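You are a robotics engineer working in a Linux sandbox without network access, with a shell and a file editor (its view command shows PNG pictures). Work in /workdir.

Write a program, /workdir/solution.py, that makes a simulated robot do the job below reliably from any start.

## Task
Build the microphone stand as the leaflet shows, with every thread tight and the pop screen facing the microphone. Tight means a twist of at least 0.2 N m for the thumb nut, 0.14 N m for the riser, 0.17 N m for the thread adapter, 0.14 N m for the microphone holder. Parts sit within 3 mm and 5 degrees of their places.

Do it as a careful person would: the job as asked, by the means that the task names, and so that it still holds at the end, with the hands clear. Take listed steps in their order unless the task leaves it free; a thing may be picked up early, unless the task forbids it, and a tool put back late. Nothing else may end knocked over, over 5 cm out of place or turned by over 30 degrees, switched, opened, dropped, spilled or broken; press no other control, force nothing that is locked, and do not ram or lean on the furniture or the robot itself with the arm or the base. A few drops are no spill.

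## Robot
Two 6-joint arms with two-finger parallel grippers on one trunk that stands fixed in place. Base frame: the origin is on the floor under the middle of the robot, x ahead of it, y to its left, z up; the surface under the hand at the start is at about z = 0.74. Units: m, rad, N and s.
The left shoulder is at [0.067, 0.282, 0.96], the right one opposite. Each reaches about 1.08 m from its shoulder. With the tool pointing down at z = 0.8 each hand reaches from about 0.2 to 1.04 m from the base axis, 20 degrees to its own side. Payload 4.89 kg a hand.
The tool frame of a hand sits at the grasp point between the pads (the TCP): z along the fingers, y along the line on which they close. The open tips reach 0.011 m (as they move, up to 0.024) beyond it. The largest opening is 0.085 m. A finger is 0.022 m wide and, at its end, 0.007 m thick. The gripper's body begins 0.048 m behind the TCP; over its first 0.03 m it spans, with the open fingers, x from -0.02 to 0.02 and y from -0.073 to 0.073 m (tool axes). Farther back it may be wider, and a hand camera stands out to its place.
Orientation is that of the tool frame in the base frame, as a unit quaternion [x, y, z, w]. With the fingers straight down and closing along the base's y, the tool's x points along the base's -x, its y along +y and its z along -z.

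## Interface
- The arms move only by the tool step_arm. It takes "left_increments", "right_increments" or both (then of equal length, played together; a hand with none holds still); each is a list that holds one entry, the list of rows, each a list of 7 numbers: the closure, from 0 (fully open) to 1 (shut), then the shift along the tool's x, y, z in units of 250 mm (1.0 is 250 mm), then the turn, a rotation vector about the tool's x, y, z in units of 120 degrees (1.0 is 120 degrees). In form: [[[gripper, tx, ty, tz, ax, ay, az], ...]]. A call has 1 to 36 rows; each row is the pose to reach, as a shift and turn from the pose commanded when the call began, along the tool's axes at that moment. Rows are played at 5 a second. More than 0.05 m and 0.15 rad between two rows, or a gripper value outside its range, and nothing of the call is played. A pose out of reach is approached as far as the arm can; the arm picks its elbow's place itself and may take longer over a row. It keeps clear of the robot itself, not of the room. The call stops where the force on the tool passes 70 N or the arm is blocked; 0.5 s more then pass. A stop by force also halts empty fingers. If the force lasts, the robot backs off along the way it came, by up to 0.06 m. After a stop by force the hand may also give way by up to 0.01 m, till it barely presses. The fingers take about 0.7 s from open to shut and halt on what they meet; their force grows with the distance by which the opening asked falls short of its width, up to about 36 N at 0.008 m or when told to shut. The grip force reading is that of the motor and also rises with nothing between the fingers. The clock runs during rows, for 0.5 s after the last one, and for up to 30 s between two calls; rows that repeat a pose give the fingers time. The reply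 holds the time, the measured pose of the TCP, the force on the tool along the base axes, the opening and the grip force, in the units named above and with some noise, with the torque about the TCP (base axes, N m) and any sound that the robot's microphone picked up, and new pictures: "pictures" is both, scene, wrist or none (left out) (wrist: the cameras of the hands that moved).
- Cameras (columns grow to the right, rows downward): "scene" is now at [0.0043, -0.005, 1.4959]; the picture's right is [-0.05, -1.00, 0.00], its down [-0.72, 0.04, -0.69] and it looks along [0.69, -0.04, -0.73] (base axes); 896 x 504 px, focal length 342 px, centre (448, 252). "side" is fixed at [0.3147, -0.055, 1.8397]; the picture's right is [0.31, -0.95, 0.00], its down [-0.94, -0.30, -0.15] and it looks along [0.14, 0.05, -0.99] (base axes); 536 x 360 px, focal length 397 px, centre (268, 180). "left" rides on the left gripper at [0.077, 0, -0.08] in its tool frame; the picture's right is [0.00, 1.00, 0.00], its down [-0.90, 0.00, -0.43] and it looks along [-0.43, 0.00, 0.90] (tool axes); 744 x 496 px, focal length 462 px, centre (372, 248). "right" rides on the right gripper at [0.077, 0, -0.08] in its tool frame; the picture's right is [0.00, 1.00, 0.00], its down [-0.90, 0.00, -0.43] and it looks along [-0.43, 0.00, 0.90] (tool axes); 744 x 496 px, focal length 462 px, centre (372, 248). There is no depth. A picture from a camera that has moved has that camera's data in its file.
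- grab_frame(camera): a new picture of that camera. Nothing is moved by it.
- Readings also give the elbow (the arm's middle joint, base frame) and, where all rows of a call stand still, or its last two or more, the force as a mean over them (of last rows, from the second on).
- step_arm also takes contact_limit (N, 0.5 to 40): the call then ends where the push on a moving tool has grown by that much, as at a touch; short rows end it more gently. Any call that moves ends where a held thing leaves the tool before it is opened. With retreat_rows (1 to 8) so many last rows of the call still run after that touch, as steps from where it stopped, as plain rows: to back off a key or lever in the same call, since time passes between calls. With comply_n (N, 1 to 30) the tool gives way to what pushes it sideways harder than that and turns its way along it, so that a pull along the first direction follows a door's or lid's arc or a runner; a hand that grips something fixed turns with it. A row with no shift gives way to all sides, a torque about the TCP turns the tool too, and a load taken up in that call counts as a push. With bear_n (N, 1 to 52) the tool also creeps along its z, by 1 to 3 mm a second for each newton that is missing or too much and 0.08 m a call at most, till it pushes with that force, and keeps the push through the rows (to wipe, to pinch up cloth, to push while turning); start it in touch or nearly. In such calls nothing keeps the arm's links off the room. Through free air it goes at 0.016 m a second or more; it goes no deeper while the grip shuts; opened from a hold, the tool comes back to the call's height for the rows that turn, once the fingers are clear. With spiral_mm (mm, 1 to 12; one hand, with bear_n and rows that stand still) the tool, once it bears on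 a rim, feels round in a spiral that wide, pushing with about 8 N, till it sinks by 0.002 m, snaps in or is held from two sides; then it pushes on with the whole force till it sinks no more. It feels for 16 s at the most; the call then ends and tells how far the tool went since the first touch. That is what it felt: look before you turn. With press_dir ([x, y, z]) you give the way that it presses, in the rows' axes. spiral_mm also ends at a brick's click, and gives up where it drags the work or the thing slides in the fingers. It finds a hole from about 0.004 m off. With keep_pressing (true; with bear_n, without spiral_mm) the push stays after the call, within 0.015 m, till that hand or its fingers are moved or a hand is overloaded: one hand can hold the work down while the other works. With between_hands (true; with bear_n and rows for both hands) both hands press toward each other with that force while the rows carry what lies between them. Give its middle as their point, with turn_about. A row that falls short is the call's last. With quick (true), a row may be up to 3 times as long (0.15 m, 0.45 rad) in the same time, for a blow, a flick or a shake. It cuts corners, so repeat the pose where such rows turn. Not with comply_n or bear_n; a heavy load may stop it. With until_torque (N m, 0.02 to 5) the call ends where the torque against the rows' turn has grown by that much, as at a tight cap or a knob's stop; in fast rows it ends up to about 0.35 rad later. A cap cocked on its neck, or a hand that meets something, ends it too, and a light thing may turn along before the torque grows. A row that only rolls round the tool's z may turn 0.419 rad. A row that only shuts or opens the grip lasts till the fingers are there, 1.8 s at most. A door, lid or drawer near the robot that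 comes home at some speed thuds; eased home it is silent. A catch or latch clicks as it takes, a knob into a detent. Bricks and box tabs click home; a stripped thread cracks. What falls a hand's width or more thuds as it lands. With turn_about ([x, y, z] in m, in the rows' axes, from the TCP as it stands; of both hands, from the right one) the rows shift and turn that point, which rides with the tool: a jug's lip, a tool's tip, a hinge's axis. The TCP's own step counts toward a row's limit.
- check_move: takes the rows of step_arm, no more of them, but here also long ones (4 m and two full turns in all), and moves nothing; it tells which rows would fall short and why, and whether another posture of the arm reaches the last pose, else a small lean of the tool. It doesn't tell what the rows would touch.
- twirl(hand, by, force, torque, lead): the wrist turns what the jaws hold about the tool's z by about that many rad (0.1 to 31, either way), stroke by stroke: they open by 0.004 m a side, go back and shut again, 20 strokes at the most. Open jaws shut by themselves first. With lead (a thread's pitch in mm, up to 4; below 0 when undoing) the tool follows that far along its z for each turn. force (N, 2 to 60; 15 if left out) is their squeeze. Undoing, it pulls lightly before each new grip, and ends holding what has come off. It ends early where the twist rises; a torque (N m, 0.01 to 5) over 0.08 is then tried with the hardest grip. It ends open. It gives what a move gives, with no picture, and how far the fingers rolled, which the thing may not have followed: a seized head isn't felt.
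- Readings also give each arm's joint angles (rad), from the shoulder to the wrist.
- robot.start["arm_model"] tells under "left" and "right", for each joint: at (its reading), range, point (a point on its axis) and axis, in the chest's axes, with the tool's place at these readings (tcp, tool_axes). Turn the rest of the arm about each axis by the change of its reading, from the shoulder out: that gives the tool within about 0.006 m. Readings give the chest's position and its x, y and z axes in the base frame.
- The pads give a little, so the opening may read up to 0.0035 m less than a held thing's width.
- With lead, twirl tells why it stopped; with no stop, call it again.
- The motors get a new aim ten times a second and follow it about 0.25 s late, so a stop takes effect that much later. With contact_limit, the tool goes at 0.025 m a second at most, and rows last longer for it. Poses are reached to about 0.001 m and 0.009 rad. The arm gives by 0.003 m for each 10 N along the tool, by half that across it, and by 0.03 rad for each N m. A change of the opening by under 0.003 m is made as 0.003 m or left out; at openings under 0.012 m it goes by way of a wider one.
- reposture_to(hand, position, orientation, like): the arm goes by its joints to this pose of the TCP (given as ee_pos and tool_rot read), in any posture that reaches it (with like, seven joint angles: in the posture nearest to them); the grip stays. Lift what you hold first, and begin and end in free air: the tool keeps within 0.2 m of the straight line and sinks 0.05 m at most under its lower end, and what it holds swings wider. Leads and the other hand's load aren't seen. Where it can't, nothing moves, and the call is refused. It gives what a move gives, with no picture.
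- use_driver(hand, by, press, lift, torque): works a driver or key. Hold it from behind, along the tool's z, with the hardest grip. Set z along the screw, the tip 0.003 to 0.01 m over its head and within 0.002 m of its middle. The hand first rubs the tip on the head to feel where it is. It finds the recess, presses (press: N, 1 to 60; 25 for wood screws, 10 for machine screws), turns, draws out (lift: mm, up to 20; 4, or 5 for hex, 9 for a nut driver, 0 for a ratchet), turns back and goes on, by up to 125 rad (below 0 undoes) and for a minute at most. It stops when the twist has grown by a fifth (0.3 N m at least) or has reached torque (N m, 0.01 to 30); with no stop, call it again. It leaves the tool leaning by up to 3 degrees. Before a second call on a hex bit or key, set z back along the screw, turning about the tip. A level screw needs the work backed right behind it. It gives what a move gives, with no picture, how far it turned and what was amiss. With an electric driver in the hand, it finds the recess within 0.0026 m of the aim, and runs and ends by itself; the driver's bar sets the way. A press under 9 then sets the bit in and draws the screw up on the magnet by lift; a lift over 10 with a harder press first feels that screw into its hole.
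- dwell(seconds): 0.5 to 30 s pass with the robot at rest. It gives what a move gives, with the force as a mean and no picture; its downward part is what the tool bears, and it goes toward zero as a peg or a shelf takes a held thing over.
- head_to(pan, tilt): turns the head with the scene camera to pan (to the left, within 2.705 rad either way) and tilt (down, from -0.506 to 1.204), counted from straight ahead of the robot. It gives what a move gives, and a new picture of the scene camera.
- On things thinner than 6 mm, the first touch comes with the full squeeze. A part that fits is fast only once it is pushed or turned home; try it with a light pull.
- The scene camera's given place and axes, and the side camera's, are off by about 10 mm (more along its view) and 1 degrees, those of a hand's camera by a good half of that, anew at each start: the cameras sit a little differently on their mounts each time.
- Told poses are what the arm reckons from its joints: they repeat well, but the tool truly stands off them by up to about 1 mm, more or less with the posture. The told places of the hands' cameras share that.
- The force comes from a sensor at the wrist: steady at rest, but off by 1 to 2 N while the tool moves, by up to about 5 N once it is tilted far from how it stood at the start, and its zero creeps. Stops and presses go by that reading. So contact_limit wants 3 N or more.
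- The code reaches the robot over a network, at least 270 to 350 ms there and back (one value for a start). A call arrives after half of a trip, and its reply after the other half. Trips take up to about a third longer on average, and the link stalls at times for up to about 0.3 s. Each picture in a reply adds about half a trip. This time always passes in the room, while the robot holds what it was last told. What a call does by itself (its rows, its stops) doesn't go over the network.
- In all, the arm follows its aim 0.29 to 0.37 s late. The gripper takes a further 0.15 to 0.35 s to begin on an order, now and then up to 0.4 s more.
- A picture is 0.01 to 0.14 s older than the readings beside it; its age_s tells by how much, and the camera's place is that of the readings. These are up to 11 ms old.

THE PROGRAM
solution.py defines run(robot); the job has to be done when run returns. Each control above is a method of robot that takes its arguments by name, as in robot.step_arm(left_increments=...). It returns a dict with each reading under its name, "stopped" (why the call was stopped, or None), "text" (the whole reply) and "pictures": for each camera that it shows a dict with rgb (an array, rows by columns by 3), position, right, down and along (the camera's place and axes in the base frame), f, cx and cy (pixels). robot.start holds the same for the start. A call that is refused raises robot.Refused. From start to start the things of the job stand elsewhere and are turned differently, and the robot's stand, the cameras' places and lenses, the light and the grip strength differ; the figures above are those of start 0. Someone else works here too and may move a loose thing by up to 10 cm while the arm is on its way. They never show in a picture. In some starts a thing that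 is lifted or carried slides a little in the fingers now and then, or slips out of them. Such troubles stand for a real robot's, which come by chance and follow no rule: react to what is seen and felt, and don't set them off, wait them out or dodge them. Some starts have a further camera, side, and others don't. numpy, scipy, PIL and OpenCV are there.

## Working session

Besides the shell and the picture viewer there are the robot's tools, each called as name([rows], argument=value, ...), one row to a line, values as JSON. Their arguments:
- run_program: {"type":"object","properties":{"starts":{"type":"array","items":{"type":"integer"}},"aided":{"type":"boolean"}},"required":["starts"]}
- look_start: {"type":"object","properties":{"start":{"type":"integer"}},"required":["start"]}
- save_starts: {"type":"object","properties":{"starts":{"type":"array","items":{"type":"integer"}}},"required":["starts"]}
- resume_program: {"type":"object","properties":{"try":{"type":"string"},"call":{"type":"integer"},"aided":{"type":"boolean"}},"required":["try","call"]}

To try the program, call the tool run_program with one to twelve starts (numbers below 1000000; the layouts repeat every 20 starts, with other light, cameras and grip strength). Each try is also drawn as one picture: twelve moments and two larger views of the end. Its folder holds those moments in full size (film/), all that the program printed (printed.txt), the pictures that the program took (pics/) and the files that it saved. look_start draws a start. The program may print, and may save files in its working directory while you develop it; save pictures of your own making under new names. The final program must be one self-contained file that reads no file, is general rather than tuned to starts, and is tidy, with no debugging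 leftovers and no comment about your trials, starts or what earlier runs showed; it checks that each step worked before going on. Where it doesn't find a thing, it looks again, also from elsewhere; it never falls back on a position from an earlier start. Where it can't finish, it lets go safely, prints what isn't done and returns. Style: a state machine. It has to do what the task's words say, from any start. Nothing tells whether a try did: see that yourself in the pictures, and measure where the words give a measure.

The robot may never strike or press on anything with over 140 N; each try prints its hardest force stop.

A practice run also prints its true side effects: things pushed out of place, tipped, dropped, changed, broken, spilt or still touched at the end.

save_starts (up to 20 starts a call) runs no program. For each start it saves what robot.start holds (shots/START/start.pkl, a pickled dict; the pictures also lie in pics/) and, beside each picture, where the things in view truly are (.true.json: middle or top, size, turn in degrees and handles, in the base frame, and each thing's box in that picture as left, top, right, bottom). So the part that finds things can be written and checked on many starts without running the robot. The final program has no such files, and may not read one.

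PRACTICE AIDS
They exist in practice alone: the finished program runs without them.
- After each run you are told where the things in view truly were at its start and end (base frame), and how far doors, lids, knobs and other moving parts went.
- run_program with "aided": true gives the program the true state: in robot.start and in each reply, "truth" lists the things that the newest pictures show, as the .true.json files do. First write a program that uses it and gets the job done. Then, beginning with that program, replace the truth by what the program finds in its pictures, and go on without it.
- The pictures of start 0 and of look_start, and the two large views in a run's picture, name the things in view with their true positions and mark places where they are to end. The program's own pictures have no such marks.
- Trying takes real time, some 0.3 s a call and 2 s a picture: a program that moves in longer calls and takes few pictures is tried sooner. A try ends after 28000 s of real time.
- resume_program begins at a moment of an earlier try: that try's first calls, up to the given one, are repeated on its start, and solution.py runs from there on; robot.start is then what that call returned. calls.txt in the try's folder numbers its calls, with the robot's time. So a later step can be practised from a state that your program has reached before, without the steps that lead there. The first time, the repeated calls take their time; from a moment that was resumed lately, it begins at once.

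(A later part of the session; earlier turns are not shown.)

```bash
cd /workdir && ls && wc -l src/* new/* && cat det.txt | tail -80
```

```text
__pycache__
a.txt
an1.py
an10.py
an11.py
an12.py
an13.py
an2.py
an3.py
an4.py
an5.py
an6.py
an7.py
an8.py
an9.py
b.txt
both.sh
build.py
c.txt
cal
data.py
det.txt
dev_rec.py
exp2.py
exp3.py
exp4.py
exp_base.py
lib.py
m0.pkl
meas.py
mk.sh
mont.py
new
pics
rd.py
runs
sheet.py
shots
solution.py
src
start0
t_cal.py
t_det.py
t_kin.py
truth.py
v
  286 src/a_geometry.py
  150 src/b_parts.py
   58 src/b_tool.py
  229 src/c_vision.py
  160 src/d_finding.py
  206 src/d_parts.py
  164 src/e_arms.py
  303 new/f_plans.py
 1556 total
0 22s pop 0.77 0.1 MISSING {} EXTRA {} bus:S0/9/84 bus:S0/9/84 bus:S0/9/85 bus:S0/9/84 bus:S0/9/83 bus:89/-2/87 nut:S0/9/90 nut:S0/-0/89 nut:44/-2/82 pla:S0/9/85 was:S0/16/81 was:S0/16/80 was:S0/16/77 win:S0/9/91 col:S0/16/80 ada:S0/9/85 hol:S0/9/81 ris:S0/9/79 mic:S0/9/81
1 27s pop 0.70 0.1 MISSING {} EXTRA {} bus:S0/9/85 bus:S0/9/85 bus:S0/-0/86 bus:S0/9/86 bus:S0/9/85 bus:S0/9/84 nut:S0/9/78 nut:11/-1/90 nut:S0/9/85 pla:9/0/78 was:S0/16/85 was:S0/16/85 was:S0/16/83 win:S0/9/79 col:S0/16/75 ada:90/-2/82 hol:S0/-0/71 ris:91/8/75 mic:S0/9/58
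2 30s pop 0.80 0.1 MISSING {} EXTRA {} bus:S0/9/85 bus:S0/9/84 bus:38/-1/86 bus:S0/9/84 bus:S0/9/84 bus:S0/9/84 nut:S0/-0/90 nut:S0/-0/88 nut:89/-2/80 pla:5/9/76 was:S0/16/84 was:S0/16/83 was:S0/16/84 win:S0/9/80 col:S0/16/82 ada:S0/9/86 hol:S0/9/83 ris:90/9/80 mic:S0/9/77
3 31s pop 0.78 0.1 MISSING {} EXTRA {} bus:S0/9/87 bus:S0/9/86 bus:S0/9/85 bus:S0/9/85 bus:S0/9/84 bus:S0/-0/90 nut:S0/9/85 nut:S0/9/84 nut:50/-2/87 pla:S0/9/84 was:S0/16/77 was:S0/16/75 was:S0/16/78 win:S0/9/90 col:S0/16/80 ada:S0/9/86 hol:S0/9/75 ris:90/8/81 mic:S0/9/82
4 64s pop 0.54 1.4 MISSING {} EXTRA {} bus:S0/9/75 bus:S0/9/75 bus:S0/0/77 bus:S0/9/75 bus:S0/9/76 bus:S0/9/78 nut:S0/9/76 nut:S0/0/73 nut:S0/9/74 pla:S0/9/70 was:S0/16/82 was:S0/16/80 was:S0/16/78 win:S0/9/87 col:S0/16/79 ada:S0/9/72 hol:S0/9/72 ris:S0/9/75 mic:S0/9/76
5 25s pop 0.82 0.0 MISSING {} EXTRA {} bus:S0/9/81 bus:33/-1/87 bus:S0/9/81 bus:S0/9/83 bus:S0/9/82 bus:S0/9/81 nut:S0/9/87 nut:S0/-0/85 nut:S0/-0/87 pla:8/5/81 was:S0/16/81 was:S0/16/78 was:S0/16/76 win:25/-1/91 col:S0/16/80 ada:S0/9/88 hol:S0/9/86 ris:90/-0/90 mic:S0/9/82
6 23s pop 0.73 0.1 MISSING {} EXTRA {} bus:S0/9/84 bus:S0/9/83 bus:S0/9/80 bus:S0/9/82 bus:S0/9/84 bus:S0/9/82 nut:S0/9/80 nut:S0/-0/80 nut:S0/9/81 pla:S0/16/80 was:S0/16/82 was:S0/16/79 was:S0/16/80 win:S0/9/87 col:S0/16/79 ada:S0/9/78 hol:S0/9/72 ris:90/8/73 mic:S0/9/74
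7 39s pop 0.70 0.1 MISSING {} EXTRA {} bus:S0/9/86 bus:S0/9/86 bus:S0/9/86 bus:S0/9/86 bus:S0/9/86 bus:S0/9/86 nut:13/-1/94 nut:S0/-0/89 nut:S0/9/86 pla:S0/9/79 was:S0/16/77 was:S0/16/76 was:S0/16/76 win:S0/9/75 col:S0/16/74 ada:S0/9/79 hol:S0/9/78 ris:90/8/69 mic:S0/9/57
8 38s pop 0.83 0.2 MISSING {} EXTRA {} bus:S0/-0/89 bus:S0/9/86 bus:S0/9/86 bus:S0/9/86 bus:S0/9/85 bus:S0/9/85 nut:13/-0/93 nut:S0/9/86 nut:S0/9/84 pla:9/-0/82 was:S0/16/77 was:S0/16/77 was:S0/16/77 win:S0/9/88 col:S0/16/80 ada:S0/9/85 hol:S0/9/83 ris:90/9/82 mic:S0/9/71
9 38s pop 0.69 0.2 MISSING {} EXTRA {} bus:S0/9/85 bus:S0/-0/85 bus:S0/9/84 bus:S0/9/83 bus:S0/9/82 bus:S0/9/85 nut:S0/9/85 nut:S0/0/89 nut:45/-1/82 pla:S0/16/82 was:S0/16/81 was:S0/16/83 was:S0/16/76 win:S0/9/88 col:S0/16/79 ada:S0/9/70 hol:S0/0/69 ris:S0/9/73 mic:S0/9/60
10 25s pop 0.77 0.1 MISSING {} EXTRA {} bus:S0/9/83 bus:S0/9/82 bus:S0/9/81 bus:S0/9/83 bus:S0/9/83 bus:S0/9/83 nut:S0/9/84 nut:S0/-0/80 nut:11/-1/78 pla:S0/16/75 was:S0/16/84 was:S0/16/85 was:S0/16/83 win:S0/9/92 col:S0/16/81 ada:S0/9/84 hol:S0/9/81 ris:90/8/80 mic:S0/9/76
11 22s pop 0.70 0.1 MISSING {} EXTRA {} bus:S0/9/84 bus:S0/9/87 bus:S0/0/88 bus:S0/9/86 bus:S0/9/84 bus:S0/9/86 nut:S0/0/87 nut:S0/9/91 nut:47/-1/86 pla:10/-0/80 was:S0/16/81 was:S0/16/82 was:S0/16/81 win:24/-1/82 col:S0/16/77 ada:S0/9/84 hol:S0/9/78 ris:85/-2/78 mic:S0/9/58
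12 32s pop 0.74 0.1 MISSING {} EXTRA {} bus:S0/9/81 bus:S0/9/82 bus:S0/0/84 bus:S0/0/84 bus:S0/9/81 bus:S0/9/81 nut:S0/9/79 nut:S0/0/79 nut:S0/0/77 pla:S0/9/72 was:S0/16/85 was:S0/16/84 was:S0/16/85 win:S0/9/87 col:S0/16/78 ada:S0/9/73 hol:S0/9/79 ris:90/8/73 mic:S0/9/69
13 32s pop 0.76 0.1 MISSING {} EXTRA {} bus:S0/9/86 bus:S0/-0/89 bus:S0/-0/88 bus:S0/9/85 bus:S0/9/85 bus:S0/9/86 nut:S0/9/88 nut:11/-0/86 nut:S0/9/83 pla:S0/16/78 was:S0/16/81 was:S0/16/79 was:S0/16/80 win:S0/9/89 col:S0/16/82 ada:S0/9/84 hol:S0/9/82 ris:90/8/74 mic:S0/9/57
14 43s pop 0.68 0.1 MISSING {} EXTRA {} bus:S0/9/77 bus:S0/9/79 bus:S0/9/83 bus:S0/9/84 bus:S0/9/85 bus:S0/-0/73 nut:S0/9/78 nut:S0/9/75 nut:49/-3/76 pla:7/8/70 was:S0/16/85 was:S0/16/87 was:S0/16/87 win:S0/9/86 col:S0/16/78 ada:S0/9/81 hol:S0/9/70 ris:89/8/66 mic:S0/9/50
15 29s pop 0.65 0.1 MISSING {} EXTRA {} bus:S0/9/82 bus:S0/0/87 bus:S0/9/83 bus:S0/9/82 bus:S0/0/86 bus:S0/9/83 nut:S0/9/79 nut:S0/9/83 nut:S0/9/83 pla:S0/9/81 was:S0/16/77 was:S0/16/77 was:S0/16/78 win:20/-2/82 col:S0/16/80 ada:S0/9/80 hol:S0/9/66 ris:90/8/66 mic:S0/9/61
16 25s pop 0.81 0.1 MISSING {} EXTRA {} bus:S0/9/86 bus:S0/9/85 bus:S0/9/84 bus:S0/9/85 bus:S0/9/84 bus:S0/9/84 nut:S0/0/91 nut:S0/9/85 nut:S0/0/86 pla:S0/16/85 was:S0/16/76 was:S0/16/74 was:S0/16/76 win:29/-2/93 col:S0/16/78 ada:S0/9/85 hol:S0/9/79 ris:91/-1/87 mic:S0/9/68
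17 22s pop 0.82 0.2 MISSING {} EXTRA {} bus:S0/9/82 bus:S0/-0/86 bus:S0/9/82 bus:S0/9/82 bus:S0/9/79 bus:S0/9/85 nut:S0/9/84 nut:S0/-0/86 nut:S0/9/81 pla:S0/9/83 was:S0/16/82 was:S0/16/78 was:S0/16/78 win:S0/9/90 col:S0/16/79 ada:S0/9/71 hol:S0/9/81 mic:S0/9/71 ris:S0/9/80
18 36s pop 0.65 0.2 MISSING {} EXTRA {} bus:S0/9/87 bus:S0/9/84 bus:S0/9/85 bus:S0/9/85 bus:S0/9/85 bus:S0/9/85 nut:S0/9/85 nut:S0/9/86 nut:S0/9/87 pla:S0/16/78 was:S0/16/80 was:S0/16/83 was:S0/16/85 win:S0/9/82 col:S0/16/77 ada:S0/9/67 hol:S0/-0/62 ris:90/8/65 mic:S0/9/49
19 38s pop 0.73 0.1 MISSING {} EXTRA {} bus:S0/9/87 bus:S0/-0/89 bus:S0/9/86 bus:S0/9/84 bus:S0/9/83 bus:S0/9/85 nut:S0/9/86 nut:S0/9/87 nut:S0/9/85 pla:S0/16/86 was:S0/16/77 was:S0/16/77 was:S0/16/77 win:S0/9/88 col:S0/16/76 ada:S0/9/74 hol:S0/9/64 ris:91/9/71 mic:S0/9/77
```

```bash
cd /workdir && cat src/a_geometry.py src/b_parts.py src/b_tool.py
```

```text
"""Builds the microphone stand of the leaflet with a two-armed robot.

The hand cameras are calibrated on the stand base, every part is found by fitting its shape to the
pictures, and each leaflet step runs through the states find, pick, (stand up), mount and verify.
Lengths are in metres, except in the part drawings and gripper outlines, which are in millimetres.
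"""
from dataclasses import dataclass, field
from enum import Enum, auto
from functools import cached_property
from itertools import product

import cv2
import numpy as np
from scipy.spatial.transform import Rotation

# ------------------------------------------------------------------------------------------------
# Geometry
# ------------------------------------------------------------------------------------------------

MM = 1e-3
DEG = np.pi / 180
EX, EY, UP = np.eye(3)
TOOL_DOWN = np.diag([-1.0, 1.0, -1.0])


def norm(v):
    return np.linalg.norm(v, axis=-1)


def unit(v):
    return v / np.maximum(norm(v), 1e-12)[..., None]


def wrap(angle, period=2 * np.pi):
    return (angle + period / 2) % period - period / 2


def angle_between(a, b):
    return np.arctan2(norm(np.cross(a, b)), np.dot(a, b))


def heading(v):
    return np.arctan2(v[1], v[0])


def level(azimuth):
    return np.array([np.cos(azimuth), np.sin(azimuth), 0.0])


def turn(vector):
    """Rotation matrix of a rotation vector."""
    return cv2.Rodrigues(np.array(vector, float))[0]


def turn_vector(matrix):
    return Rotation.from_matrix(matrix).as_rotvec()


def swing(a, b):
    """The smallest rotation that takes direction a to direction b."""
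    axis = np.cross(a, b)
    if norm(axis) < 1e-9:
        axis = np.cross(a, EX if abs(a[0]) < 0.9 else EY)
    return turn(unit(axis) * angle_between(a, b))


class Pose:
    """A rigid frame: origin p and axes in the columns of R."""

    def __init__(self, p=(0, 0, 0), R=np.eye(3)):
        self.p, self.R = np.array(p, float), np.array(R, float)

    def __matmul__(self, other):
        return Pose(self.R @ other.p + self.p, self.R @ other.R)

    @property
    def z(self):
        return self.R[:, 2]

    @property
    def tilt(self):
        return angle_between(self.z, UP)

    def inverse(self):
        return Pose(-self.R.T @ self.p, self.R.T)

    def to_world(self, points):
        return np.asarray(points) @ self.R.T + self.p

    def to_local(self, points):
        return (np.asarray(points) - self.p) @ self.R

    def shifted(self, offset):
        return Pose(self.p + offset, self.R)

    def turned(self, rotation, about):
        return Pose(rotation @ (self.p - about) + about, rotation @ self.R)


def circle(radius, centre=(0, 0), start=0.0, stop=2 * np.pi, count=24):
    angles = np.linspace(start, stop, count, endpoint=stop - start < 2 * np.pi)
    return np.c_[np.cos(angles), np.sin(angles)] * radius + centre


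def square(side, centre=(0, 0)):
    return np.array([(1, 1), (-1, 1), (-1, -1), (1, -1)]) * side / 2 + centre


# ------------------------------------------------------------------------------------------------
# Shapes: solids with the edges that a camera sees of them
# ------------------------------------------------------------------------------------------------

def fill(image, pixels, convex=False):
    corners = np.round(np.clip(pixels, -4000, 4000) * 8).astype(np.int32)
    cv2.fillPoly(image, [cv2.convexHull(corners) if convex else corners], 1, shift=3)


class Stencil:
    """Tells which points of a plane lie inside an outline with holes."""

    CELL = 0.1 * MM

    def __init__(self, outline, holes=()):
        self.low = outline.min(0) - 3 * self.CELL
        width, height = ((outline.max(0) - self.low) / self.CELL).astype(int) + 4
        image = np.zeros((height, width), np.uint8)
        for value, loop in [(1, outline)] + [(0, hole) for hole in holes]:
            cv2.fillPoly(image, [np.round((loop - self.low) / self.CELL).astype(np.int32)], value)
        self.image = cv2.erode(image, np.ones((5, 5), np.uint8)) > 0

    def inside(self, a, b):
        column = np.clip(((a - self.low[0]) / self.CELL + 0.5).astype(int), 0, self.image.shape[1] - 1)
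        row = np.clip(((b - self.low[1]) / self.CELL + 0.5).astype(int), 0, self.image.shape[0] - 1)
        return self.image[row, column]


def outward_normals(loop):
    """Normals of the sides of a counter-clockwise polygon."""
    along = unit(np.roll(loop, -1, 0) - loop)
    return np.c_[along[:, 1], -along[:, 0]]


class Lathe:
    """A body of revolution; its (radius, height) profile runs counter-clockwise."""

    def __init__(self, profile, frame=Pose()):
        self.profile, self.frame = np.array(profile, float) * MM, frame
        self.normals = outward_normals(self.profile)
        self.stencil = Stencil(np.where(self.profile[:, :1] > 0, self.profile, self.profile - [MM, 0]))
        self.rings = np.array([np.c_[circle(radius), np.full(24, height)] for radius, height in self.profile])

    def paint(self, image, project):
        rings = project(self.frame.to_world(self.rings))
        for i in np.flatnonzero(self.normals[:, 0] > 0.1):
            fill(image, np.concatenate([rings[i], rings[(i + 1) % len(rings)]]), convex=True)

    def inside(self, points):
        return self.stencil.inside(np.hypot(points[..., 0], points[..., 1]), points[..., 2])

    def creases(self, spacing):
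        """Rows of point, tangent and the normals of the two faces that meet there."""
        rows = []
        for i, (radius, height) in enumerate(self.profile):
            if radius > 0:
                ring = np.pad(circle(1.0, count=max(12, int(2 * np.pi * radius / spacing))), ((0, 0), (0, 1)))
                faces = [ring * n[0] + UP * n[1] for n in (self.normals[i - 1], self.normals[i])]
                rows.append(np.stack([ring * radius + UP * height, np.cross(UP, ring), *faces], 1))
        return np.concatenate(rows)

    def sides(self, spacing):
        """Rows of radius, height and normal along the outer walls."""
        rows = []
        for a, b, normal in zip(self.profile, np.roll(self.profile, -1, 0), self.normals):
            if normal[0] > 0.1 and a[0] + b[0] > 0:
                count = int(norm(b - a) / spacing + 0.5)
                rows += [[*(a + (b - a) * (k + 0.5) / count), *normal] for k in range(count)]
        return np.array(rows).reshape(-1, 4)

    def skin(self, spacing):
        points = []
        for a, b in zip(self.profile, np.roll(self.profile, -1, 0)):
            for radius, height in np.linspace(a, b, int(norm(b - a) / spacing) + 1, endpoint=False):
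                ring = circle(radius, count=int(2 * np.pi * radius / spacing) + 1)
                points.append(np.c_[ring, np.full(len(ring), height)])
        return np.concatenate(points)


class Prism:
    """A counter-clockwise outline with holes, drawn out between two heights."""

    def __init__(self, outline, bottom, top, holes=(), frame=Pose()):
        self.loops = [np.array(outline) * MM] + [np.array(hole)[::-1] * MM for hole in holes]
        self.bottom, self.top, self.frame = bottom * MM, top * MM, frame
        self.stencil = Stencil(self.loops[0], self.loops[1:])

    def paint(self, image, project):
        for height in np.linspace(self.bottom, self.top, 3):
            fill(image, project(self.frame.to_world(np.c_[self.loops[0], np.full(len(self.loops[0]), height)])))

    def inside(self, points):
        within = (points[..., 2] > self.bottom + 0.2 * MM) & (points[..., 2] < self.top - 0.2 * MM)
        return within & self.stencil.inside(points[..., 0], points[..., 1])

    def creases(self, spacing):
        rows = []
        for loop in self.loops:
            normals = np.pad(outward_normals(loop), ((0, 0), (0, 1)))
            corners = np.pad(loop, ((0, 0), (0, 1)))
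            for i, (a, b) in enumerate(zip(corners, np.roll(corners, -1, 0))):
                count = max(1, int(norm(b - a) / spacing))
                for k in range(count):
                    point = a + (b - a) * (k + 0.5) / count
                    rows.append([point + UP * self.top, unit(b - a), normals[i], UP])
                    rows.append([point + UP * self.bottom, unit(b - a), normals[i], -UP])
                if normals[i - 1] @ normals[i] < 0.5:
                    heights = np.arange(self.bottom + spacing, self.top - spacing / 2, spacing)
                    rows += [[a + UP * height, UP, normals[i - 1], normals[i]] for height in heights]
        return np.array(rows)

    def sides(self, spacing):
        return np.zeros((0, 4))

    def skin(self, spacing):
        low, high = self.loops[0].min(0), self.loops[0].max(0)
        x, y = np.meshgrid(*[np.arange(a + spacing / 2, b, spacing) for a, b in zip(low, high)])
        face = np.stack([x, y, np.full_like(x, self.top)], -1)[self.stencil.inside(x, y)]
        return np.concatenate([face, self.creases(spacing)[:, 0]])


class Shape:
    """A rigid union of solids. Its origin is the middle of its underside, and its z points up."""

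    def __init__(self, *solids, spacing=1.5 * MM):
        self.solids = solids
        self.round = all(isinstance(s, Lathe) and not s.frame.p.any() for s in solids)
        self.walls = [solid.sides(spacing) for solid in solids]
        creases = []
        for solid in solids:
            rows = solid.creases(spacing) @ solid.frame.R.T
            rows[:, 0] += solid.frame.p
            creases.append(rows)
        self.creases = np.concatenate(creases)
        self.skin = np.concatenate([s.frame.to_world(s.skin(2.5 * spacing)) for s in solids])
        self.height = self.skin[:, 2].max()
        self.radius = norm(self.skin[:, :2]).max()
        self.middle = UP * self.height / 2
        self.reach = norm(self.skin - self.middle).max()

    def inside(self, points):
        return np.any([solid.inside(solid.frame.to_local(points)) for solid in self.solids], 0)

    def hides(self, points, eye):
        """Which of the points this shape hides from the eye; all in the shape's own frame."""
        rays = unit(eye - points)
        closest = np.einsum("ij,ij->i", self.middle - points, rays)
        miss = norm(points + rays * closest[:, None] - self.middle)
        near = np.flatnonzero((miss < self.reach) & (closest > -self.reach))
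        hidden = np.zeros(len(points), bool)
        if len(near):
            half = np.sqrt(self.reach ** 2 - miss[near] ** 2)
            first, last = np.maximum(closest[near] - half, 0.5 * MM), closest[near] + half
            steps = first[:, None] + np.maximum(last - first, 0)[:, None] * np.linspace(0, 1, 36) ** 1.5
            hidden[near] = self.inside(points[near, None] + rays[near, None] * steps[..., None]).any(1)
        return hidden

    def edges(self, eye):
        """Points, tangents and weights of the edges that face the eye, hidden ones included."""
        point, tangent, first, second = self.creases.transpose(1, 0, 2)
        sight = unit(eye - point)
        facing = np.stack([np.einsum("ij,ij->i", sight, n) for n in (first, second)]) > 0
        bend = np.einsum("ij,ij->i", first, second)
        weight = np.where(facing[0] != facing[1], 1.0, (0.2 * (bend < 0.3) + 0.2 * (bend < 0.75)) * facing[0])
        parts = [(point[weight > 0], tangent[weight > 0], weight[weight > 0])]
        for solid, wall in zip(self.solids, self.walls):
            local = solid.frame.to_local(eye)
            radius, height, outward, upward = wall.T
            cosine = (radius - upward * (local[2] - height) / outward) / max(norm(local[:2]), 1e-9)
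            seen = np.abs(cosine) < 1
            for sign in (-1, 1):
                angle = heading(local) + sign * np.arccos(cosine[seen])
                ring = np.c_[np.cos(angle), np.sin(angle), np.zeros_like(angle)]
                rim = ring * radius[seen, None] + UP * height[seen, None]
                along = UP * outward[seen, None] - ring * upward[seen, None]
                parts.append((solid.frame.to_world(rim), along @ solid.frame.R.T, np.ones(len(rim))))
        return [np.concatenate(column) for column in zip(*parts)]


# ------------------------------------------------------------------------------------------------
# The kit, drawn in millimetres
# ------------------------------------------------------------------------------------------------

STUD_ANGLES = np.array([-30, 90, 210]) * DEG
STUDS = [level(angle) * 54 for angle in STUD_ANGLES]
SOCKET = np.array([0, -60, 0])
TRAY_HEIGHT = 9 * MM
POST_HEIGHT = 16 * MM
BASE_HEIGHT = 20 * MM
ON_EDGE = turn(EX * np.pi / 2)


def at(x, y, z=0):
    return Pose(np.array([x, y, z]) * MM)


def rectangle(x0, x1, y0, y1):
    return np.array([(x1, y1), (x0, y1), (x0, y0), (x1, y0)])


def ring_shape(outer, inner, height, chamfer, lead):
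    return Shape(Lathe([(inner + lead, 0), (outer - chamfer, 0), (outer, chamfer), (outer, height - chamfer),
                        (outer - chamfer, height), (inner + lead, height), (inner, height - lead), (inner, lead)]))


def socket():
    return Prism(square(18.8, SOCKET[:2]), 19, 36, [square(7.9, SOCKET[:2])])


def base_shape():
    disc = Lathe([(0, 2), (77.9, 2), (77.9, 16), (74, 19.9), (0, 19.9)])
    studs = [Lathe([(0, 19), (3.9, 19), (3.9, 61.6), (2.7, 62.8), (0, 62.8)], at(*stud)) for stud in STUDS]
    return Shape(disc, *studs, socket(), spacing=2 * MM)


def plate_shape():
    arm, hub = 12.1, 22.1
    root = np.arcsin(arm / hub)
    rim = []
    for angle, stud in zip(STUD_ANGLES, STUDS):
        rim.append(circle(arm, stud[:2], angle - np.pi / 2, angle + np.pi / 2, 16))
        rim.append(circle(hub, (0, 0), angle + root, angle + 120 * DEG - root, 8))
    boss = Lathe([(0, 5), (12.9, 5), (12.9, 19.2), (11.9, 20.2), (3.9, 20.2), (3.9, 26.9), (2.7, 28.1), (0, 28.1)])
    return Shape(Prism(np.concatenate(rim), 0, 6, [circle(4.5, stud[:2], count=20) for stud in STUDS]), boss)


def pop_screen_shape():
    rod = Lathe([(0, 17), (2.9, 17), (2.9, 59.5), (5.8, 59.5), (6.8, 60.5), (6.8, 94), (5.8, 95), (2.9, 95),
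                 (2.9, 165), (0, 165)])
    disc = Lathe([(0, -1), (30.5, -1), (30.5, -3), (33, -3), (33.9, -2.1), (33.9, 2.1), (33, 3), (30.5, 3), (30.5, 1),
                  (0, 1)], Pose(UP * 198 * MM, ON_EDGE))
    return Shape(Prism(square(7.4), 0, 18), rod, disc, spacing=1.8 * MM)


def peg(x, y, radius, height):
    return Lathe([(0, 8), (radius, 8), (radius, 8.4 + height), (radius - 0.6, 9 + height), (0, 9 + height)], at(x, y))


def post(x, y):
    return Lathe([(0, 8), (8, 8), (8, 16), (3.4, 16), (3.4, 19.4), (2.8, 20), (0, 20)], at(x, y))


def washer_tray_shape():
    pegs = [peg(x, y, 3.2, 6) for x in (-105, -50, 5) for y in (-95, -40, 90)]
    posts = [post(x, 25) for x in (-105, -50, 5)] + [post(*(level(a * DEG)[:2] * 54 + [70, 0])) for a in (0, 120, 240)]
    return Shape(Prism(rectangle(-135, 135, -130, 130), 0, 9), *pegs, *posts, spacing=2 * MM)


def collar_tray_shape():
    pegs = [peg(-95, -70, 3.8, 7), peg(-95, 70, 3.8, 7), peg(-20, 70, 6.7, 6), post(-95, 0)]
    cup = Lathe([(12.8, 8), (18.8, 8), (18.8, 24), (17.8, 25), (12.8, 25)], at(-20, 0))
    block = Prism(square(18.3, (85, 30)), 8, 26.2, [square(8, (85, 30))])
    return Shape(Prism(rectangle(-135, 135, -110, 110), 0, 9), *pegs, cup, block, spacing=2 * MM)


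SHAPES = {
    "base": base_shape(),
    "socket": Shape(socket()),
    "bush": ring_shape(11, 4.4, 12.1, 1.3, 1.3),
    "plate": plate_shape(),
    "washer": ring_shape(12, 4.4, 4, 0.5, 0.5),
    "nut": Shape(Lathe([(4.1, 0), (8.3, 0), (8.3, 4.6), (13.1, 4.6), (13.6, 5.1), (13.6, 14.5), (13.1, 15), (4.1, 15)])),
    "riser": Shape(Lathe([(4, 0), (11, 0), (11, 7), (11.3, 8), (11.3, 30), (11, 31), (11, 37.8), (4.6, 37.8),
                          (4.6, 50.6), (3.2, 52), (0, 52), (0, 12), (4, 12)])),
    "collar": ring_shape(14.9, 5.2, 5.2, 0.8, 1),
    "adapter": Shape(Lathe([(4.8, 0), (10.5, 0), (11.2, 0.7), (11.2, 17), (10.2, 18), (7.8, 18), (7.8, 23.8), (6.5, 25.1),
                            (0, 25.1), (0, 12), (4.8, 12)])),
    "holder": Shape(Lathe([(8, 0), (12.3, 0), (12.3, 8.3), (16, 14), (16, 36.8), (13.6, 36.8), (12.4, 35.6),
                           (12.4, 13.7), (0, 13.7), (0, 10), (8, 10)])),
    "microphone": Shape(Lathe([(0, 0), (11.8, 0), (11.8, 54), (17, 67.6), (17, 89.8), (13.6, 96.2), (0, 99)]),
                        spacing=2 * MM),
    "windscreen": Shape(Lathe([(17, 0), (23.8, 0), (24.8, 1), (24.8, 29.3), (20.7, 37), (12.6, 42.5), (0, 44), (0, 29),
                               (17, 29)]), spacing=2 * MM),
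    "pop screen": pop_screen_shape(),
    "washer tray": washer_tray_shape(),
    "collar tray": collar_tray_shape(),
    "leaflet": Shape(Prism(rectangle(0, 297, -210, 210), -4, 0, frame=Pose(UP * 4 * MM, turn(-EY * 61 * DEG))),
                     Prism(rectangle(5, 150, -210, 210), 0, 4), spacing=5 * MM),
}


@dataclass(frozen=True)
class Part:
    """How a kind of part looks and is handled, in millimetres."""

    tone: str
    width: float  # between the fingers
    band: tuple  # the heights between which it has that width
    tips: tuple  # heights of the finger tips for a grip from above, best first
    entry: float  # how far above its seat it meets what it goes on
    reversible: bool = False
    torque: float = 0.0  # N m to which its thread is tightened
    squeeze: float = 8  # how far the opening asked falls short of its width
    symmetry: int = 24  # how many of its turns about the upright are tried; all are alike


PARTS = {
    "bush": Part("red", 22, (1.3, 10.8), (3, 5, 7), 43, reversible=True),
    "plate": Part("grey", 26, (7, 19), (8, 11, 14), 31, symmetry=3),
    "washer": Part("grey", 24, (0.5, 3.5), (-1.5, 0.8), 13, reversible=True),
    "nut": Part("brass", 27, (5, 14.5), (4, 6.5, 9), 7.5, torque=0.3),
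    "riser": Part("grey", 22.6, (8, 30), (14, 19, 24), 4.9, torque=0.22),
    "collar": Part("blue", 30, (0.8, 4.4), (-1.5, 0.8), 14, reversible=True),
    "adapter": Part("brass", 22.4, (1, 17), (4, 7, 10), 4.8, torque=0.26),
    "holder": Part("grey", 32, (14, 36.8), (15, 20, 26), 4.8, torque=0.22),
    "microphone": Part("grey", 34, (67.6, 89.8), (66, 72, 78), 23),
    "windscreen": Part("blue", 50, (1, 29), (12, 16, 20), 29, squeeze=5),
    "pop screen": Part("grey", 6.5, (164, 232), (210,), 16, symmetry=2),
}
THREAD_LEAD = 1.25 * MM


@dataclass(frozen=True, eq=False)
class Step:
    """One part of the leaflet's steps, and where its underside ends up on the base."""

    kind: str
    seat: np.ndarray


def on_studs(kind, height):
    return [Step(kind, stud + UP * height) for stud in STUDS]


STEPS = [*on_studs("bush", 20), Step("plate", UP * 32), *on_studs("bush", 38), *on_studs("washer", 50),
         *on_studs("nut", 54), Step("riser", UP * 52), Step("collar", UP * 90), Step("adapter", UP * 95),
         Step("holder", UP * 113), Step("microphone", UP * 127.3), Step("windscreen", UP * 197),
         Step("pop screen", SOCKET + UP * 20)]


# ------------------------------------------------------------------------------------------------
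# The gripper's outline
# ------------------------------------------------------------------------------------------------

FULL_OPENING = 85.2 * MM
CAMERA_IN_TOOL = Pose([0.077, 0, -0.08], turn(-EY * 25.46 * DEG) @ turn(UP * 90 * DEG))


def tip_reach(gap):
    """How far the finger tips reach beyond the TCP at this opening."""
    return np.sqrt((57.5 * MM) ** 2 - (gap / 2 - 5.7 * MM) ** 2) - 33 * MM


def gripper_boxes(gap):
    """Low and high corners, in the tool frame, of boxes that enclose the hand; the pads come first."""
    half, tip = gap / 2 / MM, tip_reach(gap) / MM
    finger = [((-6.5, half, tip - 10), (6.5, half + 7.5, tip)),
              ((-11, half, tip - 38), (11, half + 7.5, tip - 1.5)),
              ((-9, half + 5, tip - 40), (9, half + 17, tip - 11)),
              ((-21, half, tip - 62), (21, half + 34, tip - 36))]
    boxes = []
    for low, high in finger:
        boxes += [(low, high), ((low[0], -high[1], low[2]), (high[0], -low[1], high[2]))]
    span = 66 + half / 4
    boxes += [((-12, -half - 47, -60), (12, half + 47, -38)), ((-24, -span, -100), (24, span, -46)),
              ((-58, -43, -150), (45, 43, -78)), ((40, -26, -128), (108, 26, -66))]
    return np.array(boxes) * MM


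def box_corners(boxes):
    return np.stack([boxes[:, picks, (0, 1, 2)] for picks in product((0, 1), repeat=3)], 1)


def box_distances(boxes, points):
    """For each box, the signed distance to the nearest of the points."""
    excess = np.abs(points[:, None] - boxes.mean(1)) - (boxes[:, 1] - boxes[:, 0]) / 2
    return (norm(np.maximum(excess, 0)) + np.minimum(excess.max(-1), 0)).min(0, initial=np.inf)


def segment_distance(a, b, points):
    share = np.clip((points - a) @ (b - a) / ((b - a) @ (b - a)), 0, 1)
    return norm(points - a - share[:, None] * (b - a)).min(initial=np.inf)


def pads_shape():
    """The ends of the open fingers, in the tool frame."""
    tip, half = tip_reach(FULL_OPENING) / MM, FULL_OPENING / 2 / MM
    face = np.concatenate([[(11, tip - 13)], circle(4.85, (6.15, tip - 4.85), 0, np.pi / 2, 5),
                           circle(4.85, (-6.15, tip - 4.85), np.pi / 2, np.pi, 5), [(-11, tip - 13)]])
    shape = Shape(*[Prism(face, *sorted(side * np.array([half + 0.1, half + 6.6])), frame=Pose(R=ON_EDGE))
                    for side in (-1, 1)], spacing=MM)
    shape.creases = shape.creases[shape.creases[:, 0, 2] > (tip - 11) * MM]
    return shape


SHAPES["pads"] = pads_shape()
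```

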